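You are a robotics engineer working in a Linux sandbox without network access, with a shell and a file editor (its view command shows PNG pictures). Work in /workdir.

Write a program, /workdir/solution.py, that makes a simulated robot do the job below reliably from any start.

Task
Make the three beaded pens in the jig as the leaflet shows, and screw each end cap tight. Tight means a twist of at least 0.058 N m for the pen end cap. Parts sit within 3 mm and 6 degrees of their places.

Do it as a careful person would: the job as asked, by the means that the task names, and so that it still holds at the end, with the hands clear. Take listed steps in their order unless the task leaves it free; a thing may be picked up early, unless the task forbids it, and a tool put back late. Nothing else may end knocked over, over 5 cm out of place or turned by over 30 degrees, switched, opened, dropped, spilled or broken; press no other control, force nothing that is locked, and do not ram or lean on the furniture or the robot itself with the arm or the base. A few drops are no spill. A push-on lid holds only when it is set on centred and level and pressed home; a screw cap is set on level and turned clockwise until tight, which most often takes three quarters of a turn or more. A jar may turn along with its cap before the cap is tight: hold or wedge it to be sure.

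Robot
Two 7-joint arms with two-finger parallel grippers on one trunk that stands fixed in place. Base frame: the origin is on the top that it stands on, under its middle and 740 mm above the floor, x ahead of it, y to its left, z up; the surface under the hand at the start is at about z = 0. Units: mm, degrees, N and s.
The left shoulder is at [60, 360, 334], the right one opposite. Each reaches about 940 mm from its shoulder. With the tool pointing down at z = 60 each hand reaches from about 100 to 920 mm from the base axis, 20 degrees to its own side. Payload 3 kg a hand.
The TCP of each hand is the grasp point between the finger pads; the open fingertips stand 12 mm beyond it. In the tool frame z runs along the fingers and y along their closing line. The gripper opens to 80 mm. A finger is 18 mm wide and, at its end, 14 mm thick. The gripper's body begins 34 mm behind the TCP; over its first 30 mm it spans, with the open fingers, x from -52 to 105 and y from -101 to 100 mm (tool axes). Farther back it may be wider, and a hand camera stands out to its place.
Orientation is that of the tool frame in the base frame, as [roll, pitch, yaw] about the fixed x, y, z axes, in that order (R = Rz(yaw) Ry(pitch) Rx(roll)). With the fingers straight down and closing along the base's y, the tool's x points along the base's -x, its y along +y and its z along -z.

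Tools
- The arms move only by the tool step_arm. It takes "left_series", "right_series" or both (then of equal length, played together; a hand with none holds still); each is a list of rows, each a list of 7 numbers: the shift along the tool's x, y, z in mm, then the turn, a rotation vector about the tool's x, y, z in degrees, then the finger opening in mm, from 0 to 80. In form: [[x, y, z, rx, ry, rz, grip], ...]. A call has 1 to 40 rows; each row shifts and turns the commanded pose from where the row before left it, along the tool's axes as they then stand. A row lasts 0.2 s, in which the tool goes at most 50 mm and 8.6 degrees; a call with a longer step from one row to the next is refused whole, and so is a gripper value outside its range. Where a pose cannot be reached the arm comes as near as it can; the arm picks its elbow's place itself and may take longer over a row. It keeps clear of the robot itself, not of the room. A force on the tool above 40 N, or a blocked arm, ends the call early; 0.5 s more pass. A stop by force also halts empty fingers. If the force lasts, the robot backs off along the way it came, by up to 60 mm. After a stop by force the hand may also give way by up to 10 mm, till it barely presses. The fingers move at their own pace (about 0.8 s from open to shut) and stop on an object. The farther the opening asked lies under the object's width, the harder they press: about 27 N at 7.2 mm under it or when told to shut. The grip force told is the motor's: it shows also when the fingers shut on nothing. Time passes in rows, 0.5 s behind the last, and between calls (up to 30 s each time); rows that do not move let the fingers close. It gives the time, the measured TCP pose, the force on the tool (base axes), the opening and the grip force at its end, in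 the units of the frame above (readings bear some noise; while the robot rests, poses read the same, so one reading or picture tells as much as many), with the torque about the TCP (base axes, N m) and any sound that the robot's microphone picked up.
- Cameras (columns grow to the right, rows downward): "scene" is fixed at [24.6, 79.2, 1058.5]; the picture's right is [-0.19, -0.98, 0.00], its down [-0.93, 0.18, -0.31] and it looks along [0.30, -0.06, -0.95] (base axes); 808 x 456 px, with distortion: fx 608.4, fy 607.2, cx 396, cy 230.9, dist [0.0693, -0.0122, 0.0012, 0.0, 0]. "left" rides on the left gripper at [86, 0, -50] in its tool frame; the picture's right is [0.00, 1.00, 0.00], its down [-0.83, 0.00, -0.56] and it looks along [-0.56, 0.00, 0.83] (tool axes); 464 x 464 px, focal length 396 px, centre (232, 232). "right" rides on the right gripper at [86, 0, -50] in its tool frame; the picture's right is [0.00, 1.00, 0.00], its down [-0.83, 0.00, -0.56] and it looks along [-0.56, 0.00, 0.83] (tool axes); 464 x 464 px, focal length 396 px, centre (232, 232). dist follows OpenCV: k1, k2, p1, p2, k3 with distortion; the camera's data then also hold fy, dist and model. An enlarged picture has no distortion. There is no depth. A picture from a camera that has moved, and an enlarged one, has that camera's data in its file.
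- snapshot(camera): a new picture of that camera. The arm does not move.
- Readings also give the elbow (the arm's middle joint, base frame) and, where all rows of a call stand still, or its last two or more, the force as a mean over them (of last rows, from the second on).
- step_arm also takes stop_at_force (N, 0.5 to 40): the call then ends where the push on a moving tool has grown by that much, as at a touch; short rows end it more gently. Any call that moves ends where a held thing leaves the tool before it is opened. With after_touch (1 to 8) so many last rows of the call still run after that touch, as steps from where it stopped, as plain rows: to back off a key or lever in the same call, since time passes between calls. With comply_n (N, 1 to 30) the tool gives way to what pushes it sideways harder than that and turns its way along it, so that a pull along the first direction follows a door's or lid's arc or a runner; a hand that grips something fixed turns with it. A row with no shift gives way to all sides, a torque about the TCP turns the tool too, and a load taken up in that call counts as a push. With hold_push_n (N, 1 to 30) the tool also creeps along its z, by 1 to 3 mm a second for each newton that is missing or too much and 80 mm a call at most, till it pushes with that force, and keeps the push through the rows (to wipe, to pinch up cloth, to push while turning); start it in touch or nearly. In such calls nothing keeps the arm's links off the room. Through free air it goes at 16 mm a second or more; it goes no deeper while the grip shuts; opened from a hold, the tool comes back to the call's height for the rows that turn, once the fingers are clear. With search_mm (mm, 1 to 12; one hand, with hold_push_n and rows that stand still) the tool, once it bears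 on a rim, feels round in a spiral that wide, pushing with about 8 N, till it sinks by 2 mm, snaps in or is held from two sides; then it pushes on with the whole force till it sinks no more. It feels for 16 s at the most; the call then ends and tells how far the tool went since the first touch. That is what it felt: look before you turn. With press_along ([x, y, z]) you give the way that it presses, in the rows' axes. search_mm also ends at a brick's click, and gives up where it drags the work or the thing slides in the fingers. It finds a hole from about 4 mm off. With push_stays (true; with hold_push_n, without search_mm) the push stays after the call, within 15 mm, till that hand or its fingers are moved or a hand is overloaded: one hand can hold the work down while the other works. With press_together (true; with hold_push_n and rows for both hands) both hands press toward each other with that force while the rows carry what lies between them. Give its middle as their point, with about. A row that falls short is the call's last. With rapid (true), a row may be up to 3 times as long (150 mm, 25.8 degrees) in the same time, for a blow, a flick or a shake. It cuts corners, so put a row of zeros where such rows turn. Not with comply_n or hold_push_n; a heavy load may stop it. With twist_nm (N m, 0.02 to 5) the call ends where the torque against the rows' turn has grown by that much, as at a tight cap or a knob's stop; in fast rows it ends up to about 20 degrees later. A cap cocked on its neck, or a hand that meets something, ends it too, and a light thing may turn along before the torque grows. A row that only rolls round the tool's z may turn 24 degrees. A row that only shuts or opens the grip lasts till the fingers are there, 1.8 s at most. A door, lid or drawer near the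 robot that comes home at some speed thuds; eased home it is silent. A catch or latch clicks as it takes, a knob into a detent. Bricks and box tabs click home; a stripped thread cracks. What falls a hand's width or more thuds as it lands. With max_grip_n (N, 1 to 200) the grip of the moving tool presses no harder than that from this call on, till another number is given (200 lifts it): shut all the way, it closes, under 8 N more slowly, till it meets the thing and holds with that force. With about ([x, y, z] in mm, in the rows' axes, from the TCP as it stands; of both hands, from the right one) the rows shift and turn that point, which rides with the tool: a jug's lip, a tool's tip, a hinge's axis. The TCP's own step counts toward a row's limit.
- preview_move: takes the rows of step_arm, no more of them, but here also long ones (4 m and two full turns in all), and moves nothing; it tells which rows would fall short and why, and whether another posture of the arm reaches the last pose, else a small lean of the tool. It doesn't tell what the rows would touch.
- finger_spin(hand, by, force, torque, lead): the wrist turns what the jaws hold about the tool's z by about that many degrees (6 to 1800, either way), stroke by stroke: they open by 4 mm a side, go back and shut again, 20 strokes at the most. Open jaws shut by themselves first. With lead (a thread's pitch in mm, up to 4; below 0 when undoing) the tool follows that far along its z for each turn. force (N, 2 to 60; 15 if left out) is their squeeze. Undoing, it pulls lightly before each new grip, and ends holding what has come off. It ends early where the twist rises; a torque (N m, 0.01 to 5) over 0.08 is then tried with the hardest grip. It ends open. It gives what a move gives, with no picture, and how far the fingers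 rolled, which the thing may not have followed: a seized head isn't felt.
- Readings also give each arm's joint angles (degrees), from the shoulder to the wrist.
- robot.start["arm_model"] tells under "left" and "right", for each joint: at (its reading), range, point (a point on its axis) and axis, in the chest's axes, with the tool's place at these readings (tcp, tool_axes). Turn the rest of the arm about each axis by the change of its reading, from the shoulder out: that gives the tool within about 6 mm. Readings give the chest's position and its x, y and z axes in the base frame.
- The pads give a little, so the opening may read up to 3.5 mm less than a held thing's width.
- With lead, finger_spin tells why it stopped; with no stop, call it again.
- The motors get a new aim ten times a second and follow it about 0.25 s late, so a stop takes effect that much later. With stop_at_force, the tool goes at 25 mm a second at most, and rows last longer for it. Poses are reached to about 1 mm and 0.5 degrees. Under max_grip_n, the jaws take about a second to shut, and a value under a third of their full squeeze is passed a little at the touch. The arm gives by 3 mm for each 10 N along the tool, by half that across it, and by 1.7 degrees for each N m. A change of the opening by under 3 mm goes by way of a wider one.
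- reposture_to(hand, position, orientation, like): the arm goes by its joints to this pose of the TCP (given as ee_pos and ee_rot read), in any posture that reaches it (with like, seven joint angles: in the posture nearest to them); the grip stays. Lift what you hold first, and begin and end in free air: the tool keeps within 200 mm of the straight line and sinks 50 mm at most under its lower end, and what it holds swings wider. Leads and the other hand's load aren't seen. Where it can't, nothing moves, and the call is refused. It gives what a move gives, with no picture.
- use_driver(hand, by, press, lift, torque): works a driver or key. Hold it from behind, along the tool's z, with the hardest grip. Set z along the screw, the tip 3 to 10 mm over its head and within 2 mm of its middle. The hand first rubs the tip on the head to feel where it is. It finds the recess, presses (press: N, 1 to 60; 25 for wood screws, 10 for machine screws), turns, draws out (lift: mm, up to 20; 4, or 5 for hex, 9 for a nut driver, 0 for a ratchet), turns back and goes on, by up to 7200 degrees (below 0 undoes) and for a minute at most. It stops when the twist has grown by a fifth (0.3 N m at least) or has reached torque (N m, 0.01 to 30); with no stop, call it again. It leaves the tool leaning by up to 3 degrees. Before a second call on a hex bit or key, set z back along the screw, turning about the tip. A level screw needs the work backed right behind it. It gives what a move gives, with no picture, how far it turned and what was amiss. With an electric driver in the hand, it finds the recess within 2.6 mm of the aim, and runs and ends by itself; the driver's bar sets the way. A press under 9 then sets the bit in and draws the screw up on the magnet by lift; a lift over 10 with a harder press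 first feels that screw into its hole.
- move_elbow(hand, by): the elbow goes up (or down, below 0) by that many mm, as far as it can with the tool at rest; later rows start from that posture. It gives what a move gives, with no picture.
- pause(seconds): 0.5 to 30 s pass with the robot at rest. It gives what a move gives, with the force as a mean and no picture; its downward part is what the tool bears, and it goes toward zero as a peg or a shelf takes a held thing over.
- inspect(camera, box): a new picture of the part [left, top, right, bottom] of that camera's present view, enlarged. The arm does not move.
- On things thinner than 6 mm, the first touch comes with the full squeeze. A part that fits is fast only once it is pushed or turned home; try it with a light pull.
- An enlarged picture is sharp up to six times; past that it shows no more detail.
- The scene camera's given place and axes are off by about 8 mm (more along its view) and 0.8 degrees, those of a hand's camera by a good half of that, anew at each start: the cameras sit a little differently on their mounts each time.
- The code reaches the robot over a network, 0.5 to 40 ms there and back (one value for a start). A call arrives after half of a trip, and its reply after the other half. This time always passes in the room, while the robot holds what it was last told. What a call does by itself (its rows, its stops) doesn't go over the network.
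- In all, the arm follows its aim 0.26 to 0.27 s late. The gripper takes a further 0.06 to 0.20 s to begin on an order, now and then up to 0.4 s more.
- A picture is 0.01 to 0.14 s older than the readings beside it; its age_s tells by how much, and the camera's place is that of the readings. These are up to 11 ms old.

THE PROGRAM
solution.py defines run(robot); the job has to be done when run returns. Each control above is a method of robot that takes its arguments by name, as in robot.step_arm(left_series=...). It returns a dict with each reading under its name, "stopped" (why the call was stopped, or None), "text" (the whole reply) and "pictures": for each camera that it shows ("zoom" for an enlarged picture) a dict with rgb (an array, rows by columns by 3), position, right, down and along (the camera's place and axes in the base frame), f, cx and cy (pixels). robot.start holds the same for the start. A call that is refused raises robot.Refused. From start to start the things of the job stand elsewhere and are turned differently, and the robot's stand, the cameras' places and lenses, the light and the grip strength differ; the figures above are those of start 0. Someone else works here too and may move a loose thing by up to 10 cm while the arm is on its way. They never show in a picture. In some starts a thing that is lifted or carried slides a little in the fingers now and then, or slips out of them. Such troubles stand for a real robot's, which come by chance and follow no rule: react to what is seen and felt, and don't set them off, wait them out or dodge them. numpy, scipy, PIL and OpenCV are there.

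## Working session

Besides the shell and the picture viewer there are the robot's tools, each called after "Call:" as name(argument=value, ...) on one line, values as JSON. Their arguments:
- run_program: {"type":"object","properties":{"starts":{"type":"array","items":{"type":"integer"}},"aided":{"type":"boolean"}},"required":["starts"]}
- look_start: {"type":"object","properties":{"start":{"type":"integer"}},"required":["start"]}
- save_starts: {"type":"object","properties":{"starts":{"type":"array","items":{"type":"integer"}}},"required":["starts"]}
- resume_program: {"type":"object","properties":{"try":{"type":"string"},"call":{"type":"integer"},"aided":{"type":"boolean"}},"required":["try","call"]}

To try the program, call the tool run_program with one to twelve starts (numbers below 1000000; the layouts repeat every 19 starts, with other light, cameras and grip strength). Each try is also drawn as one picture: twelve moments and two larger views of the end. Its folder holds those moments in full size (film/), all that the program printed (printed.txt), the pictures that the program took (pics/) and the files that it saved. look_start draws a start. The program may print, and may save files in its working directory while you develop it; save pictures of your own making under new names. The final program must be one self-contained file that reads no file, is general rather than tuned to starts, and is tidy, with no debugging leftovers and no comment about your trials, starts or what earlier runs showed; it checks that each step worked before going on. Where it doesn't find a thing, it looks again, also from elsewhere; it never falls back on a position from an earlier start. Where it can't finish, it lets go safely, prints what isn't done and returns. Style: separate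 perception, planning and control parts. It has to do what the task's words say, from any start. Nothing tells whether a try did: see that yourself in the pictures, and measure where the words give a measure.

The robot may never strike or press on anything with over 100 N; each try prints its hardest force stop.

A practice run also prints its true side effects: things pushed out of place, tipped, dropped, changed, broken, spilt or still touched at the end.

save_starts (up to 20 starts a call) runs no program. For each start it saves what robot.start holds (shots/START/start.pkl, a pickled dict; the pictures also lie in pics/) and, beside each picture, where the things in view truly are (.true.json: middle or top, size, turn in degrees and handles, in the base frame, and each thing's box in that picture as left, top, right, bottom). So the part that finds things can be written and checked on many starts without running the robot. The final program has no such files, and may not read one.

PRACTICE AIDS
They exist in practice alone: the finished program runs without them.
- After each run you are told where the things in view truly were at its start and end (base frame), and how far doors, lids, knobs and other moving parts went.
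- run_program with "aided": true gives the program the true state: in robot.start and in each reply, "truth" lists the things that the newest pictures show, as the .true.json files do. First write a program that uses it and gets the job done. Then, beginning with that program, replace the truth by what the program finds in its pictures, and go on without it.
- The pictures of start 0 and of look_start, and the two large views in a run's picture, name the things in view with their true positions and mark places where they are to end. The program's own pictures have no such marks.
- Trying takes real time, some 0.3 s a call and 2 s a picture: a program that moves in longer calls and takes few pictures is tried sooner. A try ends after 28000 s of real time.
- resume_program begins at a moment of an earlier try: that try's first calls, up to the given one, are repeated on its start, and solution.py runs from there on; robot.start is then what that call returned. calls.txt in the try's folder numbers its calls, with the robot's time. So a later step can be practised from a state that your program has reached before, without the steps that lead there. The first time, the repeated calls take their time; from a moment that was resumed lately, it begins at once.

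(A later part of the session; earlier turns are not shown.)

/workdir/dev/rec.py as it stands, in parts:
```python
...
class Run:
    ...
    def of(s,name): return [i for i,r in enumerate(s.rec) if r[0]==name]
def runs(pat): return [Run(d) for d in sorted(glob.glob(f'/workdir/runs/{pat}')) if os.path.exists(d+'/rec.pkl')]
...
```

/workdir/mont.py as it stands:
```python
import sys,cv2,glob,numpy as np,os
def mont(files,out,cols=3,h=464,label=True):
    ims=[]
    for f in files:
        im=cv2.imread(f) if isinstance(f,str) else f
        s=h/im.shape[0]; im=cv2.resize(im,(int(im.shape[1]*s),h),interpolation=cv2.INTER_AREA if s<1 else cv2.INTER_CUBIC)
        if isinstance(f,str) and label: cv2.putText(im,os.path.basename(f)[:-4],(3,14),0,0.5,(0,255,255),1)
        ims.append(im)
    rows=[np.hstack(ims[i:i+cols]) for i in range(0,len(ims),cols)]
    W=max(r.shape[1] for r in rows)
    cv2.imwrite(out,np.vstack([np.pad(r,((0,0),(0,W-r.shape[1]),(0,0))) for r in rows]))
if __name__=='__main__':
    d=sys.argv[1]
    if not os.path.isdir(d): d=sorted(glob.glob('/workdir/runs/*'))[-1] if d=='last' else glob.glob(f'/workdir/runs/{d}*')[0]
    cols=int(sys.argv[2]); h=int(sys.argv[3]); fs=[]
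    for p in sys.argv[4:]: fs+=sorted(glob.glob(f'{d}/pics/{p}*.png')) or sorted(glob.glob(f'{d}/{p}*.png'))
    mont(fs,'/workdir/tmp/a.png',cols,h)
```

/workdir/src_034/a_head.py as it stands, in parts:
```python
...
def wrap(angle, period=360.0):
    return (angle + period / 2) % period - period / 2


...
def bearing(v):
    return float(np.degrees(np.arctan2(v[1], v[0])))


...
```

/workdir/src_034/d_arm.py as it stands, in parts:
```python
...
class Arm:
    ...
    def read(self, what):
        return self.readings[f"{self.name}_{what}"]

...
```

```bash
cd /workdir; cat src/d_arm.py; cat tmp/yaws.py; cat dev/rec.py; cat dev/hook.py
```

```text
# ======================================================================================
# Control
# ======================================================================================

class Arm:
    """One arm: keeps its commanded pose, turns paths into rows and takes its pictures."""
    ROW_MM, ROW_DEG, ROLL_DEG, CALL_ROWS = 42.0, 8.0, 16.0, 40

    def __init__(self, robot, name, readings):
        self.robot, self.name, self.readings, self.side = robot, name, readings, 1.0 if name == "left" else -1.0
        self.kinematics = Kinematics(readings["arm_model"][name], np.array(readings["chest position"]),
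                                     np.transpose(readings["chest axes"]))
        self.camera, self.focal, self.drifts = Camera(), readings["pictures"][name]["f"], []
        self.opening, self.gripped_width, self.stopped = self.width, 0.0, ""
        self.load = self.gripped = None     # the part in the fingers, as it lies now and as it was gripped (tool frame)
        self.note_drift(readings["pictures"][name])
        self.resync()

    def read(self, what):
        return self.readings[f"{self.name}_{what}"]

    def call(self, control, **arguments):
        try:
            reply = getattr(self.robot, control)(**arguments)
        except self.robot.Refused as refusal:
            raise Setback(f"the robot refused: {refusal}") from None
        self.readings.update({key: value for key, value in reply.items() if key.startswith(("left_", "right_"))})
        self.stopped = reply.get("stopped") or ""
        return reply

    @property
    def offset(self):
        """From the arm's readings to the common frame."""
        return np.median(self.drifts[-25:], 0) + self.camera.arm_offset

    @property
    def p(self):
        return self.read("ee_pos") + self.offset

    @property
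    def R(self):
        return Rotation.from_euler("xyz", self.read("ee_rot"), degrees=True).as_matrix()

    @property
    def pose(self):
        R, about = self.R, self.kinematics.azimuth(self.p) - self.kinematics.sense * self.read("joint angles")[6]
        return Pose(self.p, about + wrap(bearing(R[:, 1]) - 90 - about), float(np.degrees(np.arctan2(R[2, 0], -R[2, 2]))))

    @property
    def aim(self):
        return self.commanded.shifted(self.offset)

    @property
    def width(self):
        return self.read("grip_width")

    def resync(self):
        self.commanded, self.commanded_R = self.pose.shifted(-self.offset), self.R

    def rows(self, poses, opening):
        p, R, rows = self.aim.p, self.commanded_R, []
        for pose in poses:
            rows.append([*map(float, R.T @ (pose.p - p)), *map(float, rotvec_of(R.T @ pose.R)), float(opening)])
            p, R = pose.p, pose.R
        return rows

    def steps_along(self, path, row_mm):
        """Poses one row apart along the path, easing in at its start and out at its end."""
        def rows_between(a, b):
            length, angle = np.linalg.norm(b.p - a.p), np.hypot(b.yaw - a.yaw, b.tilt - a.tilt)
            rolling = length < 1e-6 and a.tilt == b.tilt == 0
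            return max(length / row_mm, angle / (self.ROLL_DEG if rolling else self.ROW_DEG), 1e-6)

        marks = np.cumsum([0.0] + [rows_between(a, b) for a, b in zip(path, path[1:])])
        done, speed, poses = 0.0, 0.25, []
        while done < marks[-1] - 1e-4:
            left = marks[-1] - done
            speed = min(1.0, 2 * speed, left if left * row_mm < 4 else 0.6 * left)
            done += speed
            i = min(int(np.searchsorted(marks, done)), len(path) - 1) - 1
            poses.append(path[i].toward(path[i + 1], (done - marks[i]) / (marks[i + 1] - marks[i])))
        return poses

    def play(self, poses, opening=None, **options):
        """Goes through the poses, a row each. Returns whether the last was reached."""
        self.opening = min(self.opening if opening is None else opening, 80.0)
        for first in range(0, len(poses), self.CALL_ROWS):
            part = poses[first:first + self.CALL_ROWS]
            reply = self.call("step_arm", **{f"{self.name}_series": self.rows(part, self.opening)}, **options)
            stopped = self.stopped or any("out of reach" in key for key in reply)
            if stopped:
                self.resync()
            else:
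                self.commanded, self.commanded_R = part[-1].shifted(-self.offset), part[-1].R
            if self.load and self.width < max(self.gripped_width - 3.5, 0.8):
                self.load = None
                raise Setback("it slipped out of the fingers")
            if stopped:
                return False
        return True

    def move(self, *legs, opening=None, row_mm=ROW_MM):
        """Goes along each leg (a list of poses) in turn and comes to rest."""
        poses = [self.aim]
        for leg in legs:
            poses += self.steps_along([poses[-1], *leg], row_mm)
        if not self.play(poses[1:] + [legs[-1][-1]], opening):
            raise Setback("the arm was stopped on its way") if self.stopped else OutOfReach("the arm does not reach there")

    def can_follow(self, poses, then=()):
        poses = [*poses[:-1:1 + len(poses) // (self.CALL_ROWS - 1 - len(then))], poses[-1], *then]
        reply = self.robot.preview_move(**{f"{self.name}_series": self.rows(poses, self.opening)})
        return "fall short" not in reply["text"]

    def rise(self, dz, row_mm=20.0):
        """Goes straight up, as far as it can."""
        with suppress(OutOfReach):
            self.move([self.aim.raised(dz)], row_mm=row_mm)

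    def settle(self, pose, within=0.3):
        """Brings the tool's reading, not only its aim, to a pose."""
        for _ in range(5):
            miss = pose.p - self.p
            if np.linalg.norm(miss * [1, 1, 0.5]) < within:
                break
            self.play([self.aim.shifted(0.8 * miss)] * 2)

    def feel(self, shift, force, row_mm):
        """Moves gently, the last bit most of all. Returns whether it got there untouched."""
        length = np.linalg.norm(shift)
        left = np.append(np.arange(3.0, length, row_mm)[::-1], [2.0, 1.0, 0.0])
        poses = [self.aim.shifted(shift * (1 - rest / max(length, 1e-6))) for rest in left[left <= length]]
        return self.play(poses, stop_at_force=force)

    def reach_down(self, shift):
        """Lowers the open fingers round a part, and keeps them just off what it stands on."""
        goal = self.p + shift
        if not self.feel(shift, 5.0, 4.0):
            if self.p[2] > goal[2] + 2.5:
                raise Setback("the fingers met something")
            self.rise(1.0)

    def grip(self, force):
        self.play([self.aim] * 3, 0.0, max_grip_n=force)
        self.gripped_width = self.width

    def release(self, opening):
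        self.load = None
        self.play([self.aim] * 2, opening)

    def roll_about(self, point, angle):
        """Turns about the upright through a point of the tool frame; below 0 is clockwise."""
        aim, count = self.aim, int(np.ceil(abs(angle) / 7))
        self.play([Pose.putting(point, aim.p + aim.R @ point, aim.yaw + angle * (i + 1) / count, aim.tilt) for i in range(count)])

    def spin(self, angle, force, torque, lead):
        """Screws down what lies between the fingers. Returns whether the twist rose."""
        self.call("finger_spin", hand=self.name, by=angle, force=force, torque=torque, lead=lead)
        self.resync()
        self.opening = self.width
        return "twist" in self.stopped

    @property
    def swivelled(self):
        """Whether the elbow has wandered far to a side."""
        return abs(self.read("joint angles")[2]) > 50

    def straighten(self, pose):
        """Takes an untilted pose in free air with the elbow up."""
        self.call("reposture_to", hand=self.name, position=pose.p.tolist(), orientation=[180.0, 0.0, wrap(pose.yaw + 180.0)],
                  like=self.kinematics.solve([pose])[1][0].tolist())
        self.resync()

    def wrench(self, angle, twist):
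        """Turns what it grips clockwise, by that angle at the most. Returns whether it met that twist."""
        rows = [[0.0, 0.0, 0.0, 0.0, 0.0, angle / 10, 0.0]] * 10
        self.call("step_arm", **{f"{self.name}_series": rows}, twist_nm=twist)
        self.resync()
        return "twist" in self.stopped or "torque" in self.stopped

    def burden(self):
        """The weight that the hand bears."""
        return -self.call("pause", seconds=0.5)[f"{self.name}_mean force"][2]

    def note_drift(self, picture):
        self.drifts.append(np.subtract(picture["position"], self.read("ee_pos") + self.R @ CAMERA_AT))

    def picture(self, box=None):
        if box is None:
            picture = self.call("snapshot", camera=self.name)["pictures"][self.name]
        else:
            picture = self.call("inspect", camera=self.name, box=[int(side) for side in box])["pictures"]["zoom"]
        self.note_drift(picture)
        return picture

    def view(self):
        return View(self.picture(), self.camera, self.width)

    def fine_views(self):
        """The whole picture, and the same twice as fine."""
        whole = self.picture()
        half = len(whole["rgb"]) // 2
        quarters = [self.picture([x, y, x + half, y + half]) for y, x in product((0, half), repeat=2)]
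        return View(whole, self.camera, self.width), View(stitch(whole, quarters), self.camera, self.width)

    def faces(self, place):
        """Whether a place lies well within the camera's picture."""
        local = (place - self.p - self.R @ CAMERA_AT) @ self.R @ CAMERA_AXES
        return np.abs(local[:2]).max() < 0.5 * local[2]

    def close_view(self, *places, reach):
        """An enlarged view of some places and what lies within reach of them."""
        size, axes = len(self.readings["pictures"][self.name]["rgb"]), self.R @ CAMERA_AXES
        local = (np.array(places) - self.p - self.R @ CAMERA_AT - axes @ self.camera.error[:3]) @ axes @ turn(self.camera.error[3:])
        scales = self.focal / np.maximum(local[:, 2:], 20.0)
        pixels, margins = size / 2 + scales * local[:, :2], scales * reach
        low, high = (pixels - margins).min(0), (pixels + margins).max(0)
        half = int(np.clip((high - low).max() / 2, size / 12, size / 2))
        middle = np.clip(np.round((low + high) / 2), half, size - half)
        return View(self.picture([*(middle - half), *(middle + half)]), self.camera, self.width)
import re,glob,sys
import numpy as np
def w(a,p): return (a+p/2)%p-p/2
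B=[];D=[]
for d in sorted(sum((glob.glob(f'/workdir/runs/{p}') for p in sys.argv[1:]),[])):
    out=[]
    L=open(d+'/log.txt').read().split('\n')
    skew=None;prev=None
    for l in L:
        m=re.search(r' skew -> (\S+)',l)
        if m: skew=m.group(1)[:5]
        if ' wrench -> ' in l: prev=l
        if ' true_up -> ' in l or ' stand_up -> ' in l:
            jig=re.search(r'jig (-?\d+)',l); b=re.search(r'barrel z\S+ y(-?\d+)',l)
            if not jig or not b: out.append('?'); continue
            jig=int(jig.group(1)); b=w(int(b.group(1))-jig,60)
            pb=re.search(r'barrel z\S+ y(-?\d+)',prev); pb=w(int(pb.group(1))-jig,60) if pb else np.nan
            s=f'[end {pb:+.0f} skew {skew}] barrel {b:+.0f}'
            for n,p in (('daisy bead',180),('antern bead',45)):
                m=re.search(n+r' z\S+ y(-?\d+)',l)
                if m: s+=f' {n[:5]} {w(int(m.group(1))-jig,p):+.0f}'; D.append(w(int(m.group(1))-jig,p))
            B.append(b); out.append(s)
    print(d[-12:],' | '.join(out))
print('barrel',np.mean(B),np.std(B),np.max(np.abs(B)),'bead',np.mean(D),np.std(D),np.max(np.abs(D)))
import os; os.environ['OMP_NUM_THREADS']='1'; os.environ['OPENBLAS_NUM_THREADS']='1'
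import sys,time,glob,pickle; sys.path.insert(0,'/workdir')
from mont import mont
exec(''.join(open(f).read() for f in sorted(glob.glob('/workdir/src/[abc]*.py'))))
np.set_printoptions(precision=2, suppress=True, linewidth=200)
KINDS={k.name:k for k in (ROUND,WOODEN,LANTERN,DAISY,CAP,BARREL)}
class Run:
    def __init__(s,d):
        s.dir=d if os.path.isdir(d) else glob.glob(f'/workdir/runs/{d}')[0]
        s.rec=pickle.load(open(s.dir+'/rec.pkl','rb'))
        s.files=[f for f in sorted(glob.glob(s.dir+'/pics/*.png'),key=lambda f:int(os.path.basename(f).split('_')[0])) if not os.path.basename(f).startswith('000_')]
    def rgb(s,i): return cv2.imread(s.files[i-1])[:,:,::-1].copy()
    def load(s,x):
        if isinstance(x,(list,tuple)): return [s.load(y) for y in x]
        if not isinstance(x,dict): return x
        if 'view' in x:
            v=View.__new__(View); i=x['view']; v.rgb=s.rgb(i)
            if x['size']>v.rgb.shape[0]: v.rgb=stitch({'rgb':s.rgb(i-1)},[{'rgb':s.rgb(i+k)} for k in range(4)])['rgb']
            v.camera=Camera(); vars(v.camera).update(x['cam']); v.opening,v.f,v.centre,v.nominal,v.truth=x['opening'],x['f'],x['centre'],x['nominal'],x['truth']; v.file=s.files[i-1]; v.place(); return v
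        if 'part' in x: return Part(KINDS[x['part']],x['p'],x['R'],x['hsv'],x['support'],x.get('sunk',0.0))
        if 'fit' in x: return Fit(x['p'],x['R'],x['support'])
        if 'kind' in x: return KINDS[x['kind']]
        if 'pen' in x: return Pen(x['pen'],x['index'],s.load(x['stack']),s.load(x['barrel']))
        if 'camera' in x: c=Camera(); vars(c).update(x['camera']); return c
        if 'scene' in x: return Scene([Column(np.array([60,360.]),400,72,(0,23)),Column(np.array([60,-360.]),400,72,(0,23)),Column(np.array([4,0.]),400,50)],**{k:s.load(v) for k,v in x['scene'].items()})
        return x
    def get(s,i): n,a,k,r=s.rec[i]; return s.load(a),k,s.load(r)
    def of(s,name): return [i for i,r in enumerate(s.rec) if r[0]==name]
def runs(pat): return [Run(d) for d in sorted(glob.glob(f'/workdir/runs/{pat}')) if os.path.exists(d+'/rec.pkl')]
def draw(shape,view,p,R,reach,size=464,centre=None,dots=True):
    centre=p if centre is None else centre
    patch=Patch(view,centre,reach); s=size/(2*reach/patch.mm_per_px); c=patch.project(centre)
    M=np.array([[s,0,size/2-s*c[0]],[0,s,size/2-s*c[1]]]); im=cv2.warpAffine(patch.rgb[:,:,::-1].copy(),M,(size,size),flags=cv2.INTER_CUBIC)
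    at,px,nr,w=patch.edges_of(shape,p,R)
    if len(at) and dots:
        o,wo=patch.nearest_edges(px,nr,0.22)
        for q,x in zip((px-c)*s+size/2,wo): cv2.circle(im,(int(q[0]*16),int(q[1]*16)),12,(0,int(255*x),int(255*(1-x))),-1,cv2.LINE_AA,4)
    return im
def truth_near(view,p,word=''):
    T=[t for t in view.truth if word in t['name'] and not any(w in t['name'] for w in('board','leaflet','jig'))]
    return min(T,key=lambda t:np.linalg.norm(np.array(t['centre'])-p)) if T else None
def kins(n=0):
    s=pickle.load(open(f'/workdir/shots/{n%19}/start.pkl','rb'))
    return [Kinematics(s['arm_model'][h],np.array(s['chest position']),np.transpose(s['chest axes'])) for h in('left','right')]
def scene_of(r):
    a,k,res=r.get(r.of('find_small_parts')[0]); sc=a[0]; sc.parts=sc.parts+res
    sc.fixed=[Column(np.array([60,360.]),400,103),Column(np.array([60,-360.]),400,103),Column(np.array([4,0.]),400,70)]
    return sc
def future(sc):
    sc.parts=[q for q in sc.parts if q.kind is not BARREL]
    for pen in sc.pens:
        pen.barrel=Part(BARREL,sc.socket(pen)+[0,0,33],np.eye(3),None,sunk=36); pen.stack=[BARREL,ROUND,DAISY,ROUND]
    return sc
# ---- development logging
import time as _time, pickle as _pickle, traceback as _tb, functools as _ft, copy as _copy
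np.set_printoptions(precision=1, suppress=True, linewidth=220)
_D = dict(truth=[], t=0.0, pics=0, log=open('log.txt', 'w', buffering=1), rec=[], t0=_time.time(), calls=0, all={})
def _say(*a): print('%4d %5.0f' % (_D['calls'], _D['t']), *a, file=_D['log'])
def _near(p, word=''):
    T = [t for t in _D['truth'] if word in t['name'] and not any(w in t['name'] for w in ('board', 'leaflet', 'jig'))]
    if not T: return ''
    t = min(T, key=lambda t: np.linalg.norm(np.array(t['centre']) - p))
    return f"<{t['name'].replace('round ','').replace('pen ','')} err {p - t['centre']} yaw {t['yaw']:.0f} tilt {t['tilt']}>"
def _ps(q): return 'None' if not q else f"{getattr(getattr(q,'kind',None),'name','')} {q.p} lean {angle_between(q.R[:,2],UP):.1f} yaw {bearing(q.R[:,0]):.1f} sup {q.support:.2f}"
_call = Arm.call
class _Timeout(BaseException): pass
def _call2(self, control, **k):
    if _time.time() - _D['t0'] > 4300: raise _Timeout()
    r = _call(self, control, **k); _D['calls'] += 1; _D['t'] = r.get('time', _D['t'])
    if r.get('truth') is not None and r.get('pictures'): _D['truth'] = r['truth']
    if r.get('truth'): _D['last'] = r['truth']
    if r.get('pictures'):
        for q in r['pictures'].values(): _D['pics'] += 1; q['index'] = _D['pics']
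    odd = {a: b for a, b in r.items() if 'out of reach' in a or a == 'heard'}
    if r.get('stopped') or odd: _say('  STOP', self.name, control, (r.get('stopped') or '')[:150], odd, self.p, 'F', self.read('force'), 'q', np.round(self.read('joint angles')).astype(int))
    if control == 'finger_spin': _say('  spin', r['fingers rolled'], r['strokes'], self.p)
    return r
Arm.call = _call2
_vinit = View.__init__
def _vinit2(self, picture, camera, opening):
    _vinit(self, picture, camera, opening); self.index = picture.get('index'); self.truth = _D['truth']
View.__init__ = _vinit2
def _plain(x):
    if isinstance(x, View): return dict(view=x.index, size=x.rgb.shape[0], f=x.f, centre=x.centre, nominal=x.nominal, opening=x.opening, cam=_copy.deepcopy(vars(x.camera)), truth=x.truth)
    if isinstance(x, Part): return dict(part=x.kind.name, p=x.p, R=x.R, hsv=x.hsv, support=x.support, sunk=x.sunk)
    if isinstance(x, Fit): return dict(fit=1, p=x.p, R=x.R, support=x.support)
    if isinstance(x, Kind): return dict(kind=x.name)
    if isinstance(x, Camera): return dict(camera=_copy.deepcopy(vars(x)))
    if isinstance(x, Pen): return dict(pen=x.colour, index=x.index, stack=_plain(x.stack), barrel=_plain(x.barrel))
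    if isinstance(x, Scene): return dict(scene={k: _plain(v) for k, v in vars(x).items() if k != 'fixed'})
    if isinstance(x, (list, tuple)): return [_plain(y) for y in x]
    return None if callable(x) else x
def _record(name, show):
    f = globals()[name]
    def g(*a, **k):
        args = _plain(a); t = _time.process_time(); r = f(*a, **k)
        _D['rec'].append((name, args, k, _plain(r)))
        _say(f'  #{len(_D["rec"]) - 1} {name} {_time.process_time() - t:.1f}s', show(r, *a)); return r
    globals()[name] = g
_record('measure_part', lambda r, part, views: f"{len(views)}v {_ps(r)} " + (f"hsv {r.hsv.round(2).tolist()} " + _near(r.p) if r else _near(part.p)))
_record('measure_barrel', lambda r, views, *a: f"{len(views)}v {_ps(r)} tip {r.tip} " + _near(r.p, 'pen barrel'))
_record('find_fallen', lambda r, views, colour, taken: f"{len(views)}v {colour} " + ' '.join(_ps(q) + _near(q.p, 'pen barrel') for q in r))
_record('measure_socket', lambda r, views, place, *a: f"{len(views)}v {_ps(r)} moved {r.p - place}")
_record('measure_again', lambda r, part, view: f"sup {r.support:.2f} moved {r.p - part.p} tip {r.tip - part.tip} " + _near(r.p))
_record('measure_load', lambda r, load, view: f"sup {r.support:.2f} at {r.p} axis {np.round(100 * r.axis).astype(int)} moved {r.p - load.p} " + _near(r.carried(view.tool_p, view.tool_R).p))
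_record('measure_seat', lambda r, kind, barrel, seat, views, *a: f"{kind.name} {len(views)}v {_ps(r)} over {r.p[2] - barrel.p[2] - seat:.1f} " + _near(r.p))
_record('calibrate_near', lambda r, cam, S, m: f"{len(S)} agree {r} err {cam.error.round(2).tolist()} off {cam.arm_offset.round(2).tolist()}")
_record('find_small_parts', lambda r, *a: ' '.join(f"{q.kind.name[:3]}{q.support:.2f}({q.p[0]:.0f},{q.p[1]:.0f})" for q in r))
def _trace(cls, name, before=None, after=None):
    f = getattr(cls, name)
    def g(self, *a, **k):
        if before: _say(name, before(self, *a, **k))
        r = f(self, *a, **k)
        if after: _say(' ' + name, '->', after(r, self, *a, **k))
        return r
    setattr(cls, name, g)
def _po(q): return f"{q.p} yaw {q.yaw:.0f} tilt {q.tilt:.0f}"
_trace(Assembly, 'fit', lambda s, pen, kind, colour: f"======== {colour} {kind.name} -> {pen.colour}  real {_time.time() - _D['t0']:.0f} cpu {_time.process_time():.0f}")
_trace(Assembly, 'approach', None, lambda r, *a: f"{r.arm.name} {_po(r.pose)} cost {r.cost:.1f} direct {r.direct} at {r.load.p} q {np.round(r.arm.read('joint angles')).astype(int)}")
_trace(Assembly, 'pick', None, lambda _, s, r, *a: f"width {r.arm.width} of {r.width:.1f} F {r.arm.read('gripper_force')}")
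_record('find_hole', lambda r, part, views: f"{len(views)}v {_ps(r[0])} clear {r[1]}")
_trace(Assembly, 'enter', lambda s, arm, goal, mouth, way: f"goal {_po(goal)} mouth {mouth}", lambda r, s, arm, goal, *a: f"{r} {arm.p - goal.p} F {arm.read('force')}")
_trace(Assembly, 'recover', lambda s: 'SETBACK ' + _tb.format_exc().strip().splitlines()[-1])
_trace(Assembly, 'make_room', lambda s, w: '====', lambda r, s, w: f'cpu {_time.process_time():.0f}')
_trace(Finishing, 'skew', None, lambda r, s: f'{r} ' + _jig() + ' ' + _stack(s.pen.barrel.p))
_trace(Assembly, 'set_down', None, lambda r, s, arm: _po(arm.pose))
_trace(Cell, 'survey', None, lambda r, s: f"jig {_ps(s.scene.jig)} leaflet {_ps(s.scene.leaflet)} " + str([a.camera.error.round(2).tolist() + a.camera.arm_offset.round(2).tolist() for a in s.arms]))
_trace(Cell, 'refind', lambda s, arm, m: f'REFIND {FLATS.index(m)}', lambda r, s, arm, m: _ps(s.scene.flats[FLATS.index(m)]))
_trace(Cell, 'look_round', lambda s, p: f'SEARCH {p}')
_trace(Cell, 'sweep_table', lambda s, shift: shift)
_go = Cell.go
def _go2(self, arm, goal, opening, then=()):
    r = _go(self, arm, goal, opening, then)
    if not r: _say('  NOWAY', arm.name, _po(arm.aim), '->', _po(goal), np.round(arm.read('joint angles')).astype(int))
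    return r
Cell.go = _go2
def _stack(p):
    return ' '.join(f"{t['name'].replace('round ','').replace('pen ','')[-11:]} z{t['centre'][2]:.1f} y{t['yaw']:.0f}" for t in sorted(_D.get('last', []), key=lambda t: t['centre'][2]) if np.linalg.norm((t['centre'] - p)[:2]) < 9 and 'jig' not in t['name'])
def _jig(): return ' '.join(f"jig {t['yaw']:.0f}" for t in _D.get('last', []) if 'jig' in t['name'])
_trace(Arm, 'wrench', None, lambda r, s, angle, twist: f"{r} ({angle}, {twist}) yaw {s.aim.yaw:.1f} M {np.round(1000 * np.array(s.read('moment')))} grip {s.read('gripper_force')} w {s.width} " + _stack(s.p))
_burden = Arm.burden
def _burden2(self):
    r = _burden(self)
    if abs(r) > 0.35: _say(f'  burden {r:.2f}')
    return r
Arm.burden = _burden2
for _n in ('screw_down', 'prove', 'true_bead', 'true_up'):
    _trace(Finishing, _n, lambda s, *a: f"== {s.pen.colour} {s.arm.name} real {_time.time() - _D['t0']:.0f}", lambda r, s, *a: _jig() + ' ' + _stack(s.pen.barrel.p))
def _tops(p):
    T = [t for t in _D.get('last', []) if np.linalg.norm((t['centre'] - p)[:2]) < 9 and 'jig' not in t['name']]
    return ' '.join(f"{np.round(t['centre']).astype(int).tolist()}t{t['tilt']}" for t in sorted(T, key=lambda t: t['centre'][2]))
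_trace(Finishing, 'centre', None, lambda r, s, twist: f"twist {twist:.1f} lean {s.pen.barrel.lean:.2f} dir {bearing(s.pen.barrel.axis):.0f} " + _tops(s.pen.barrel.p) + ' ' + _jig() + ' ' + _stack(s.pen.barrel.p))
_trace(Finishing, 'hold', None, lambda r, s, rise, yaw, width: f"{_po(s.arm.pose)} F {s.arm.read('force')}")
_run = run
def run(robot):
    try: _run(robot)
    except BaseException: _say(_tb.format_exc()); print(_tb.format_exc()[-600:])
    _say('END real %.0f cpu %.0f' % (_time.time() - _D['t0'], _time.process_time()))
    _pickle.dump(_D['rec'], open('rec.pkl', 'wb')); print(' ' * 2500)
```

```bash
cd /workdir; cat src/b4_scene.py; python3 tmp/yaws.py '034_*'
```

```text
# ======================================================================================
# Perception: what is known of the scene
# ======================================================================================

@dataclass(frozen=True, eq=False)
class Kind:
    """A kind of part. Its own z runs along its hole, or along a barrel toward the rod's tip."""
    name: str
    shape: Shape
    turns: tuple                # the ways it may lie: roughly, and finely
    radius: float
    length: float
    colours: tuple
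    period: float = 0.0         # it looks the same when turned by this much; 0 if round
    flats: tuple = ()           # the bearings, in its own frame, across which it can be gripped; () for any
    reversible: bool = True


ROUND = Kind("round bead", round_bead_shape(), (directions(45, 90), directions(15, 90)), 8.25, 15.0,
             ("red", "orange", "yellow", "green", "blue", "purple", "pink", "black"))
WOODEN = Kind("wooden bead", wooden_bead_shape(), (directions(30, 90), directions(18, 90)), 9.0, 22.0, ("brown",))
LANTERN = Kind("lantern bead", lantern_shape(), tuple(spun(directions(step, 90), (0, 15, 30)) for step in (45, 18)), 10.5, 22.0,
               ("gold",), 45.0, (22.5, 67.5, 112.5, 157.5))
DAISY = Kind("daisy bead", daisy_shape(), (daisy_turns(15, (0, 22.5)), daisy_turns(10, np.arange(0, 180, 22.5))), 11.3, 22.0,
             ("white",), 180.0, (90.0, 0.0))
CAP = Kind("end cap", cap_shape(), (leaning((0, 360), (45, 60), (90, 12), (160, 45)), directions(18, 180)), 6.35, 15.0,
           ("chrome",), reversible=False)
BARREL = Kind("barrel", barrel_shape(), (), 6.65, 2 * BARREL_HALF, ("pink", "teal", "black"), 60.0, reversible=False)


@dataclass(frozen=True, eq=False)
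class Flat:
    """A flat piece of furniture: its looks, the yaws that it may have, and its size."""
    shape: Shape
    yaws: range
    half: tuple
    top: float


PEG_BOARD = Flat(board_shape(100, 120), range(-90, 90, 3), (100, 120), BOARD_TOP)
BARREL_BOARD = Flat(board_shape(100, 100), range(-45, 45, 3), (100, 100), BOARD_TOP)
JIG = Flat(jig_shape(), range(0, 360, 4), (95, 42.5), PLATE_TOP)
FLATS = (PEG_BOARD, BARREL_BOARD, JIG)

COLOURS = {  # hue, its spread, then the ranges of saturation and value
    "red": (-4, 7, 0.5, 1.0, 0.3, 1.0), "orange": (33, 7, 0.4, 1.0, 0.45, 1.0), "yellow": (51, 7, 0.3, 1.0, 0.45, 1.0),
    "green": (146, 12, 0.3, 1.0, 0.25, 1.0), "teal": (168, 16, 0.15, 1.0, 0.2, 1.0), "blue": (206, 12, 0.3, 1.0, 0.3, 1.0),
    "purple": (283, 14, 0.3, 1.0, 0.25, 1.0), "pink": (333, 13, 0.12, 0.62, 0.45, 1.0), "black": (0, 999, 0.0, 0.6, 0.0, 0.18),
    "brown": (20, 12, 0.1, 0.8, 0.12, 0.75), "gold": (39, 10, 0.35, 0.95, 0.35, 1.0), "white": (0, 999, 0.0, 0.25, 0.55, 1.0),
    "chrome": (0, 999, 0.0, 0.45, 0.25, 1.0)}


def colour_at(views, place, radius):
    """Hue, saturation and value of what the views show round a place."""
    spots = shift_grid(radius, radius / 4, [0.0])[:, :2]
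    spots = spots[np.hypot(*spots.T) <= radius]
    rgb = np.median([sample(view.rgb, view.project(place + spots @ view.axes.T[:2])) for view in views], axis=(0, 1))
    return cv2.cvtColor(np.float32([[rgb / 255]]), cv2.COLOR_RGB2HSV)[0, 0]


def colour_misfit(hsv, name):
    """About 1 at the edge of what passes for the named colour."""
    hue, spread, *ranges = COLOURS[name]
    beyond = np.abs(hsv[..., 1:] - np.clip(hsv[..., 1:], ranges[::2], ranges[1::2])) / 0.06
    return np.sqrt((wrap(hsv[..., 0] - hue) / spread) ** 2 + (beyond ** 2).sum(-1))


@dataclass(frozen=True)
class Column:
    """An obstacle that stands on the table: a rectangle grown by a radius, up to a top
    that may rise along its own x."""
    at: np.ndarray
    top: float
    radius: float = 0.0
    half: tuple = (0.0, 0.0)
    yaw: float = 0.0
    slope: float = 0.0

    def distance(self, points):
        (c, s, _), dx, dy = heading(self.yaw), points[..., 0] - self.at[0], points[..., 1] - self.at[1]
        x = c * dx + s * dy
        u, v = np.abs(x) - self.half[0], np.abs(c * dy - s * dx) - self.half[1]
        beside = np.hypot(np.maximum(u, 0), np.maximum(v, 0)) + np.minimum(np.maximum(u, v), 0) - self.radius
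        above = (points[..., 2] - self.top - self.slope * np.clip(x, -self.half[0], self.half[0])) / np.hypot(1, self.slope)
        return np.hypot(np.maximum(beside, 0), np.maximum(above, 0)) + np.minimum(np.maximum(beside, above), 0)


UNSEEN = [Column(np.array([300.0, 0.0]), 170.0, 0.0, (300.0, 800.0)),       # what to keep above before anything is known
          Column(np.array([750.0, 0.0]), 275.0, 0.0, (250.0, 800.0))]


def distance_to(columns, points, horizon=60.0):
    """How far each point is from the nearest column, up to the horizon."""
    flat = points.reshape(-1, 3)
    low, high = flat.min(0), flat.max(0)
    nearest = np.full(points.shape[:-1], horizon, np.float32)
    for column in columns:
        gap = np.linalg.norm(np.clip(column.at[:2], low[:2], high[:2]) - column.at[:2]) - np.hypot(*column.half) - column.radius
        if max(gap, low[2] - column.top - column.slope * column.half[0]) < horizon:
            nearest = np.minimum(nearest, column.distance(points))
    return nearest


def in_sight(columns, eye, place, girth=4.0, skip=14.0):
    steps = np.arange(skip, max(np.linalg.norm(eye - place) - 20, skip + 1), 4.0)
    return distance_to(columns, place + steps[:, None] * unit(eye - place), 2 * girth + 1).min() > girth


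@dataclass(eq=False)
class Part:
    kind: Kind
    p: np.ndarray
    R: np.ndarray
    hsv: np.ndarray
    support: float = 0.0
    sunk: float = 0.0           # how deep a barrel stands in a hole
    examined: bool = False      # whether it has been seen from close by

    @property
    def axis(self):
        return self.R[:, 2]

    @property
    def tip(self):
        return self.p + self.kind.length / 2 * self.axis

    @property
    def ends(self):
        return np.array([2 * self.p - self.tip, self.tip])

    @property
    def sure(self):
        return self.kind is BARREL or self.support > 0.48

    @property
    def lean(self):
        """How far it is from standing upright."""
        angle = angle_between(self.axis, UP)
        return min(angle, 180 - angle) if self.kind.reversible else angle

    @property
    def unrest(self):
        """How far it is from the way it rests on the table."""
        return abs(90 - self.lean) if self.kind is BARREL else self.lean

    @property
    def shape(self):
        return barrel_shape(self.sunk) if self.sunk else self.kind.shape

    def carried(self, p, R):
        """The part as it lies when its frame of reference is at that pose."""
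        return replace(self, p=p + R @ self.p, R=R @ self.R)

    def seen_from(self, p, R):
        return replace(self, p=(self.p - p) @ R, R=R.T @ self.R)

    def columns(self):
        points = self.p + self.kind.shape.points @ self.R.T
        if self.sunk:
            return [Column(self.p, self.p[2] + COLLAR_TOP, 8.0), Column(self.tip, self.tip[2], 2.0)]
        centre, size, yaw = cv2.minAreaRect(points[:, :2].astype(np.float32))
        radius = 0.5 * min(size) * (1.0 if self.kind is ROUND or self.axis[2] > 0.95 else 0.4)
        return [Column(np.array(centre), points[:, 2].max(), radius, (size[0] / 2 - radius, size[1] / 2 - radius), yaw)]


@dataclass(eq=False)
class Pen:
    """One of the jig's three places and what has been put there, from the barrel up."""
    colour: str
    index: int
    stack: list = field(default_factory=list)
    barrel: Part = None

    @property
    def beaded(self):
        return sum(kind.length for kind in self.stack if kind not in (BARREL, CAP))

    def seat(self, kind, below=None):
        """How far above the barrel's middle a part's middle lies, on top of all or of so many parts."""
        return BARREL_HALF + 1.0 if kind is CAP else COLLAR_TOP + sum(bead.length for bead in self.stack[1:below]) + kind.length / 2


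@dataclass(eq=False)
class Scene:
    fixed: list                 # the robot's own feet
    peg_board: Fit = None
    barrel_board: Fit = None
    jig: Fit = None
    leaflet: Fit = None
    pens: list = field(default_factory=list)
    parts: list = field(default_factory=list)

    def socket(self, pen):
        return self.jig.p + self.jig.R @ SOCKETS_AT[pen.index]

    def holders(self):
        return self.barrel_board.p + HOLDERS_AT @ self.barrel_board.R.T

    def holes(self):
        """Where a loose barrel may stand, in a holder or an empty socket: its foot, its yaw and the hole's depth."""
        depth = SOCKET_TOP - PLATE_TOP
        return ([(foot, bearing(self.barrel_board.R[:, 0]), HOLDER_TOP - BOARD_TOP) for foot in self.holders()]
                + [(self.socket(pen) - depth * UP, bearing(self.jig.R[:, 1]), depth) for pen in self.pens if not pen.barrel])

    @property
    def flats(self):
        return [self.peg_board, self.barrel_board, self.jig]

    def slabs(self):
        return [Column(fit.p, model.top, 0.0, model.half, bearing(fit.R[:, 0])) for fit, model in zip(self.flats, FLATS) if fit]

    def shift(self, index, new):
        """Notes that one of the flat things has been moved, with what stands on it."""
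        old, slab = self.flats[index], self.slabs()[index]
        for part in self.parts + [pen.barrel for pen in self.pens if pen.barrel]:
            if slab.distance(part.p * [1, 1, 0]) < 0:
                moved = part.seen_from(old.p, old.R).carried(new.p, new.R)
                part.p, part.R = moved.p, moved.R
        old.p, old.R = new.p, new.R

    def level(self, place):
        """The height of what one would stand a thing on there."""
        return max([slab.top for slab in self.slabs() if slab.distance(place * [1, 1, 0]) < 0], default=0.0)

    def is_open(self, place):
        """Whether a loose part could lie there."""
        return 30 < place[0] < 720 and distance_to(self.fixed, place) > 0

    def pegs(self):
        pegs = self.peg_board.p + PEGS_AT @ self.peg_board.R.T
        pins = self.barrel_board.p + (HOLDERS_AT * [-1, 1, 1]) @ self.barrel_board.R.T
        return ([Column(at, 13.0, 4.8) for at in pegs] + [Column(at, 27.0, 1.8) for at in pegs]
                + [Column(at, 14.0, 1.5) for at in pins])

    def tall_furniture(self):
        run, foot, yaw = LEAFLET_TOP / LEAFLET_SLOPE, self.leaflet.p, bearing(self.leaflet.R[:, 0])
        return [*self.fixed, *(Column(at, HOLDER_TOP, 12.0) for at in self.holders()),
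                *(Column(self.socket(pen), SOCKET_TOP, 12.0) for pen in self.pens),
                Column(foot + run / 2 * heading(yaw), LEAFLET_TOP / 2, 0.0, (run / 2, LEAFLET_HALF + 5), yaw, LEAFLET_SLOPE),
                Column(foot + (run + 20) * heading(yaw), LEAFLET_TOP, 0.0, (22, LEAFLET_HALF + 5), yaw)]

    def pen_columns(self, pen):
        if not pen.barrel:
            return []
        top = pen.barrel.p[2] + COLLAR_TOP + pen.beaded
        capped = [Column(pen.barrel.tip, pen.barrel.tip[2] + 11, 7.0)]
        return pen.barrel.columns() + [Column(pen.barrel.p, top, 12.0)] * (pen.beaded > 0) + capped * (CAP in pen.stack)

    def obstacles(self, but=None):
        """Everything that stands on the table and its slabs, but for the given part."""
        if not self.pens:
            return [*self.fixed, *UNSEEN]
        return [*self.pegs(), *self.tall_furniture(),
                *(column for part in self.parts if part is not but and part.sure for column in part.columns()),
                *(column for pen in self.pens for column in self.pen_columns(pen))]

    def screens(self, but=None):
        """The obstacles that are tall enough to hide a part."""
        return [column for column in self.obstacles(but) if column.top > 35]

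    def candidates(self, kind, colour):
        """The loose parts that pass for what is asked, the likeliest first."""
        parts = sorted((part for part in self.parts if part.kind is kind), key=lambda part: -part.support)
        if len(kind.colours) == 1 or not parts:
            return parts
        misfits = np.array([[colour_misfit(part.hsv, name) for name in kind.colours] for part in parts])
        limit = 4.0 if kind is BARREL else 2.5
        rows, columns = optimize.linear_sum_assignment(np.minimum(misfits, limit + 0.5) ** 2 - [[part.support] for part in parts])
        return [parts[i] for i, j in zip(rows, columns) if kind.colours[j] == colour and misfits[i, j] < limit]

    def lookalikes(self, kind, colour):
        """The parts that have only been seen from afar and may yet be what is asked."""
        def may_be(part):
            if BARREL in (kind, part.kind):
                return part.kind is kind
            return colour_misfit(part.hsv, colour) < 2.5 or min(colour_misfit(part.hsv, name) for name in part.kind.colours) > 1.6

        parts = [part for part in self.parts if not part.examined and may_be(part)]
        return sorted(parts, key=lambda part: colour_misfit(part.hsv, colour))
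034_start114 [end -9 skew -3.48] barrel +0 daisy -2 | [end -9 skew None] barrel +0 | [end -8 skew 3.321] barrel +0 anter +4
034_start115 [end -9 skew 0.009] barrel +0 daisy +0 | [end -9 skew None] barrel +1 | [end -9 skew -1.87] barrel +0 anter -2
034_start116 [end -9 skew -0.39] barrel +0 daisy -1 | [end -9 skew -0.35] barrel +0 anter +0
034_start117 [end -9 skew -1.47] barrel +0 daisy -2 | [end -8 skew None] barrel +1 | [end -9 skew 2.120] barrel +1 anter +3
034_start118 [end -8 skew -0.30] barrel +1 daisy +0 | [end -9 skew None] barrel +1 | [end -9 skew -0.55] barrel +1 anter +0
034_start119 [end -10 skew -3.26] barrel +0 daisy -3 | [end -9 skew None] barrel +0 | [end -9 skew 2.335] barrel +0 anter +3
034_start120 [end -9 skew 0.083] barrel +0 daisy -1 | [end -12 skew None] barrel -2 | [end -9 skew -2.90] barrel +3 anter -3
034_start121 [end -10 skew 0.920] barrel +0 daisy +2 | [end -10 skew None] barrel +0 | [end -9 skew -3.55] barrel +0 anter -3
034_start122 [end -9 skew 0.183] barrel +0 daisy -1 | [end -10 skew None] barrel +0 | [end -10 skew -0.49] barrel +0 anter -1
034_start123 [end -10 skew -1.43] barrel +0 daisy -1 | [end -7 skew None] barrel +2 | [end -10 skew -1.77] barrel +2 anter -2
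034_start125 [end -10 skew 0.952] barrel +0 daisy +2 | [end -14 skew None] barrel -4 | [end -10 skew -1.72] barrel -1 anter -2
034_start128 [end -10 skew -1.65] barrel +1 daisy -3 | [end -9 skew None] barrel +0 | [end -3 skew -0.34] barrel +6 anter +0
barrel 0.37142857142857144 1.4752377878200669 6.0 bead -0.5416666666666666 1.9995659251169713 4.0
```

```bash
cd /workdir; grep -n "def measure_barrel" -A22 src/b5_survey.py; grep -n "def measure_seat" -A16 src/b5_survey.py;  grep -n "def measure_socket" -A10 src/b5_survey.py; grep -n "def viewpoints" -A45 src/c_plan.py; grep "measure_barrel" runs/034_start125/log.txt | tail -22 | cut -c1-220
```

```text
178:def measure_barrel(views, foot, yaw, sunk, beaded=0.0, capped=False, lean=2.4):
179-    """The barrel that stands in a hole with its foot at that place."""
180-    shape, pivot = barrel_shape(sunk, beaded, capped), foot + sunk / 2 * UP
181-    patches = [Patch(view, foot + (sunk / 2 + BARREL_HALF + 10) * UP, 55) for view in views]
182-    turns = [turn(tilt) @ turn(yaw * UP) for tilt in shift_grid(lean, 0.6, [0.0])]
183-    starts = [(pivot + (BARREL_HALF - sunk / 2) * R[:, 2], R) for R in turns]
184-    starts.sort(key=lambda start: -judge(shape, patches, *start, reach=0.7).evidence)
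185-    fit = best_fit(shape, patches, starts[:4], spread=(2, 2, 1, 2, 2, 8))
186-    starts = [(fit.p, R) for R in spun([fit.R], range(-28, 30, 4))]
187-    starts.sort(key=lambda start: -judge(shape, patches, *start, reach=0.3).evidence)
188-    fit = best_fit(shape, patches, starts[:3], spread=(1, 1, 1, 1, 1, 4), reaches=(0.35, 0.25, 0.2, 0.2))
189-    return Part(BARREL, fit.p, fit.R, colour_at(views, fit.p - 14 * fit.R[:, 2], 3.0), fit.support, sunk)
190-
191-
192-def find_barrels(views, holes):
193-    """The barrels that stand in these holes."""
194-    found = []
195-    for foot, yaw, depth in holes:
196-        seeing = [view for view in views if view.shows(foot + [[0, 0, 30], [0, 0, 85]]).all()]
197-        seeing.sort(key=lambda view: abs(angle_between(view.eye - foot - 60 * UP, UP) - 30))
198-        found += [measure_barrel(seeing[:3], foot, yaw, depth, lean=1.2)] if seeing else []
199-    return [part for part in found if part.support > 0.25]
200-
305:def measure_seat(kind, barrel, seat, views, turns, highest):
306-    """Where on a barrel's rod the views show a part of that kind: at its seat, or up to so far above."""
307-    patches = [Patch(view, barrel.p + (seat + 4) * barrel.axis, 26) for view in views]
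308-    shifts = np.vstack([rise * barrel.axis + shift_grid(1.5, 0.5, [0.0]) for rise in np.arange(-2.0, highest, 0.7)])
309-    starts = search(kind.shape, patches, barrel.p + seat * barrel.axis, turns, shifts, 3)
310-    return best_fit(kind.shape, patches, starts, spread=(0.7, 0.7, 3, 2, 2, 8))
311-
260:def measure_socket(views, place, jig_R, heights=(0.0,)):
261-    shape, R = socket_shape(), jig_R @ turn(90 * UP)
262-    patches = [Patch(view, place - 10 * UP, 28) for view in views]
263-    starts = search(shape, patches, place, spun([R], (-3, 0, 3)), shift_grid(5.0, 0.5, heights), 2)
264-    return best_fit(shape, patches, starts, spread=(3, 3, 0.5, 0, 0, 3))
265-
266-
267-def measure_again(part, view):
268-    """Where one more view shows a part that may have shifted a little on the table."""
269-    patches = [Patch(view, part.p, 0.5 * part.kind.length + 10)]
270-    fit = refine(part.shape, patches, part.p, part.R, spread=(0.7, 0.7, 0.1, 0.3, 0.3, 1))
196:def viewpoints(scene, kinematics, place, depths, yaw, opening, load, eyes, but=None, lean=0, along=None):
197-    """Poses with the fingers pointing at a place, near a yaw and a lean, that see it from elsewhere
198-    than the eyes given, and if so asked from along a line."""
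199-    screens, options = scene.screens(but), []
200-    aside = 70.0 if load and load.kind is BARREL and load.p[0] > 10 else 0.0    # to see past a barrel before the camera
201-    ways = kinematics.yaws(place, yaw + np.arange(-180, 180, 20))
202-    for (rank, depth), tilt, way in product(enumerate(depths), (0, -20, 20, 40, -35, 55), ways):
203-        pose = Pose.putting([0, aside, depth], place, way, tilt)
204-        eye = pose.p + pose.R @ CAMERA_AT
205-        apart = min([angle_between(eye - place, other - place) for other in eyes], default=90.0)
206-        cost = rank + abs(tilt - lean) / 15 + abs(way - yaw) / 80 + (max(38 - apart, 0) / 9) ** 2 + strain(kinematics, pose)
207-        options.append(Option(cost if along is None else cost / 4 - 15 * abs(unit(eye - place) @ along), pose, opening))
208-    return (option for option in workable(scene, kinematics, options, 8.0, 14.0, load=load)
209-            if in_sight(screens, option.pose.p + option.pose.R @ CAMERA_AT, place, skip=20.0))
210-
211-
212-def overviews(scene, kinematics, place, height, yaw, opening, load):
213-    """Poses that look down on a place."""
214-    options = []
215-    for tilt, way in product((CAMERA_DOWN_TILT, 20, 5, 48), kinematics.yaws(place, range(-180, 180, 20))):
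216-        pose = Pose.looking_at(place, way, tilt, height)
217-        options.append(Option(abs(way - yaw) / 80 + abs(tilt - CAMERA_DOWN_TILT) / 8 + strain(kinematics, pose), pose, opening))
218-    return workable(scene, kinematics, options, 15.0, 24.0, load=load)
219-
220-
221-def closings(part, step):
222-    """Yaws to grip a part at, each with the turn that the pads then give it and how far it stays askew."""
223-    kind, grid = part.kind, np.arange(-180.0, 180.0, step)
224-    if kind.flats:
225-        lines = [sign * part.R @ heading(flat) for flat in kind.flats for sign in (1, -1)]
226-        lines = [(line, unit(line * [1, 1, 0])) for line in lines if abs(line[2]) < 0.55]
227-        return [(bearing(line) - 90, turn_onto(line, level), 0.1 * angle_between(line, level)) for line, level in lines]
228-    found = []
229-    for yaw in np.append(grid, wrap(bearing(part.axis) + np.array([0, 180]))):
230-        line = heading(yaw + 90)
231-        askew = abs(angle_between(part.axis, line) - 90)
232-        if kind is ROUND or askew > 85 and kind is not BARREL:
233-            found.append((yaw, np.eye(3), askew))
234-        elif askew < 16:
235-            found.append((yaw, turn_onto(part.axis, part.axis - (part.axis @ line) * line), 0.3 * askew))
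236-    return found
237-
238-
239-def upright_tilts(load):
240-    """The tool's tilts at which the part that it holds stands upright."""
241-    signs = (1, -1) if load.kind.reversible else (1,)
 359   505   #80 measure_barrel 0.3s 2v barrel [343.1 -99.   81.2] lean 0.1 yaw -2.7 sup 0.73 tip [343.1 -99.2 150.2] <black barrel err [0.1 1.  0.2] yaw -29 tilt 0>
 401   568   #89 measure_barrel 0.3s 2v barrel [342.6  20.9  80.3] lean 0.1 yaw 0.2 sup 0.73 tip [342.7  20.9 149.3] <pink barrel err [-0.4  0.9 -0.7] yaw 30 tilt 0>
 443   629   #97 measure_barrel 0.5s 2v barrel [342.8 -39.2  80.3] lean 0.1 yaw -1.8 sup 0.75 tip [342.9 -39.1 149.3] <teal barrel err [-0.2  0.8 -0.7] yaw 29 tilt 0>
 484   686   #104 measure_barrel 0.3s 2v barrel [343.1 -99.1  80.9] lean 0.2 yaw 4.2 sup 0.80 tip [343.2 -99.3 149.9] <black barrel err [ 0.1  0.9 -0.1] yaw -29 tilt 0>
 525   747   #112 measure_barrel 0.5s 2v barrel [342.6  20.9  80.4] lean 0.1 yaw 0.8 sup 0.75 tip [342.8  20.9 149.4] <pink barrel err [-0.4  0.9 -0.6] yaw 30 tilt 0>
 565   802   #119 measure_barrel 0.3s 2v barrel [342.9 -39.1  80.6] lean 0.1 yaw 0.1 sup 0.74 tip [342.9 -39.  149.6] <teal barrel err [-0.1  0.9 -0.4] yaw 29 tilt 0>
 604   856   #126 measure_barrel 0.4s 2v barrel [343.1 -99.   80.8] lean 0.3 yaw -1.8 sup 0.73 tip [343.2 -99.3 149.8] <black barrel err [ 0.1  1.  -0.2] yaw -29 tilt 0>
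 646   917   #133 measure_barrel 0.3s 2v barrel [342.6  20.5  81.1] lean 0.1 yaw -1.1 sup 0.71 tip [342.7  20.5 150.1] <pink barrel err [-0.4  0.5  0.1] yaw 30 tilt 0>
 665   942   #137 measure_barrel 0.2s 2v barrel [342.1  19.2  81.1] lean 2.0 yaw 1.8 sup 0.72 tip [341.2  17.  150.1] <pink barrel err [0.1 0.2 0.1] yaw 30 tilt 2>
 689  1062   #138 measure_barrel 0.3s 2v barrel [342.9  21.2  80.7] lean 0.2 yaw -10.5 sup 0.68 tip [343.   21.3 149.7] <pink barrel err [-0.1  1.2 -0.3] yaw 22 tilt 0>
 695  1070   #140 measure_barrel 0.3s 2v barrel [343.   20.8  81.4] lean 0.2 yaw -10.3 sup 0.73 tip [343.1  20.9 150.4] <pink barrel err [-0.   0.8  0.4] yaw 22 tilt 0>
 727  1110   #141 measure_barrel 0.2s 2v barrel [342.6  21.3  80.9] lean 0.3 yaw 0.5 sup 0.70 tip [342.6  21.  149.9] <pink barrel err [-0.4  1.3 -0.1] yaw 30 tilt 0>
 758  1156   #146 measure_barrel 0.2s 2v barrel [342.8 -38.8  80.7] lean 0.2 yaw -3.8 sup 0.67 tip [342.9 -38.5 149.7] <teal barrel err [-0.2  1.2 -0.3] yaw 29 tilt 0>
 772  1176   #150 measure_barrel 0.2s 2v barrel [342.9 -39.3  81.3] lean 0.2 yaw -10.6 sup 0.72 tip [343.1 -39.1 150.3] <teal barrel err [-0.1  0.7  0.3] yaw 23 tilt 0>
 800  1301   #151 measure_barrel 0.2s 2v barrel [342.9 -38.8  80.8] lean 0.1 yaw -6.2 sup 0.71 tip [343.  -38.8 149.8] <teal barrel err [-0.1  1.2 -0.2] yaw 23 tilt 0>
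 806  1308   #153 measure_barrel 0.2s 2v barrel [342.9 -39.4  81.5] lean 0.1 yaw -6.0 sup 0.74 tip [343.  -39.4 150.5] <teal barrel err [-0.1  0.6  0.5] yaw 23 tilt 0>
 825  1338   #154 measure_barrel 0.3s 2v barrel [343.  -38.9  81.6] lean 0.1 yaw -7.8 sup 0.73 tip [343.  -38.9 150.6] <teal barrel err [-0.   1.1  0.6] yaw 26 tilt 0>
 853  1387   #158 measure_barrel 0.2s 2v barrel [342.6 -99.3  80.9] lean 0.2 yaw -3.7 sup 0.71 tip [342.9 -99.4 149.9] <black barrel err [-0.4  0.7 -0.1] yaw -29 tilt 0>
 874  1428   #162 measure_barrel 0.2s 2v barrel [342.9 -99.8  80.2] lean 0.6 yaw -10.5 sup 0.73 tip [ 343.5 -100.3  149.2] <black barrel err [-0.1  0.2 -0.8] yaw -37 tilt 0>
 906  1539   #163 measure_barrel 0.2s 2v barrel [342.8 -99.6  81.1] lean 0.3 yaw -9.7 sup 0.70 tip [343.1 -99.8 150.1] <black barrel err [-0.2  0.4  0.1] yaw -37 tilt 0>
 913  1558   #165 measure_barrel 0.2s 2v barrel [343.2 -99.9  80.3] lean 0.3 yaw -10.8 sup 0.70 tip [ 343.5 -100.2  149.3] <black barrel err [ 0.2  0.1 -0.7] yaw -37 tilt 0>
 945  1599   #166 measure_barrel 0.2s 2v barrel [ 343.  -100.    80.5] lean 0.4 yaw 2.6 sup 0.74 tip [343.4 -99.8 149.5] <black barrel err [-0.  -0.  -0.5] yaw -31 tilt 0>
```

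```bash
cd /workdir; cat > tmp/byaw.py <<'E'
exec(open('/workdir/dev/rec.py').read())
out={}
for r in runs('034_*'):
    for i in r.of('measure_barrel'):
        n,a,k,res=r.rec[i]
        if len(a)<6 or not a[5]: continue
        T=[t for t in a[0][-1]['truth'] if 'pen barrel' in t['name'] and 'board' not in t['name']]
        if not T: continue
        t=min(T,key=lambda t:np.linalg.norm(np.array(t['centre'])-res['p']))
        if np.linalg.norm(np.array(t['centre'])-res['p'])>5: continue
        e=wrap(bearing(res['R'][:,0])-t['yaw']-30,60)
        out.setdefault(t['name'],[]).append((e,r.dir[-3:],i))
for k,v in out.items():
    e=np.array([x[0] for x in v]); print(k,len(e),'mean %.2f sd %.2f max %.1f'%(e.mean(),e.std(),abs(e).max()), sorted([(round(x[0],1),x[1],x[2]) for x in v],key=lambda x:-abs(x[0]))[:6])
print(t)
E
python3 tmp/byaw.py
```

```text
pink pen barrel 60 mean -0.17 sd 0.99 max 2.5 [(-2.5, '125', 138), (-2.3, '125', 140), (-2.1, '118', 147), (2.1, '123', 150), (1.9, '114', 140), (-1.9, '122', 142)]
teal pen barrel 52 mean 0.97 sd 2.82 max 7.2 [(7.2, '117', 152), (6.2, '123', 164), (5.8, '123', 161), (5.3, '123', 163), (4.8, '118', 161), (4.5, '115', 157)]
black pen barrel 58 mean 0.33 sd 3.62 max 7.2 [(-7.2, '114', 161), (5.9, '115', 166), (5.9, '118', 178), (5.8, '117', 167), (5.7, '117', 166), (-5.5, '116', 147)]
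{'name': 'black pen barrel', 'centre': [248.0, -91.0, 81.0], 'size': [12.0, 13.0, 138.0], 'yaw': 11.0, 'tilt': 0, 'foot_top_z': [12.0, 150.0]}
```

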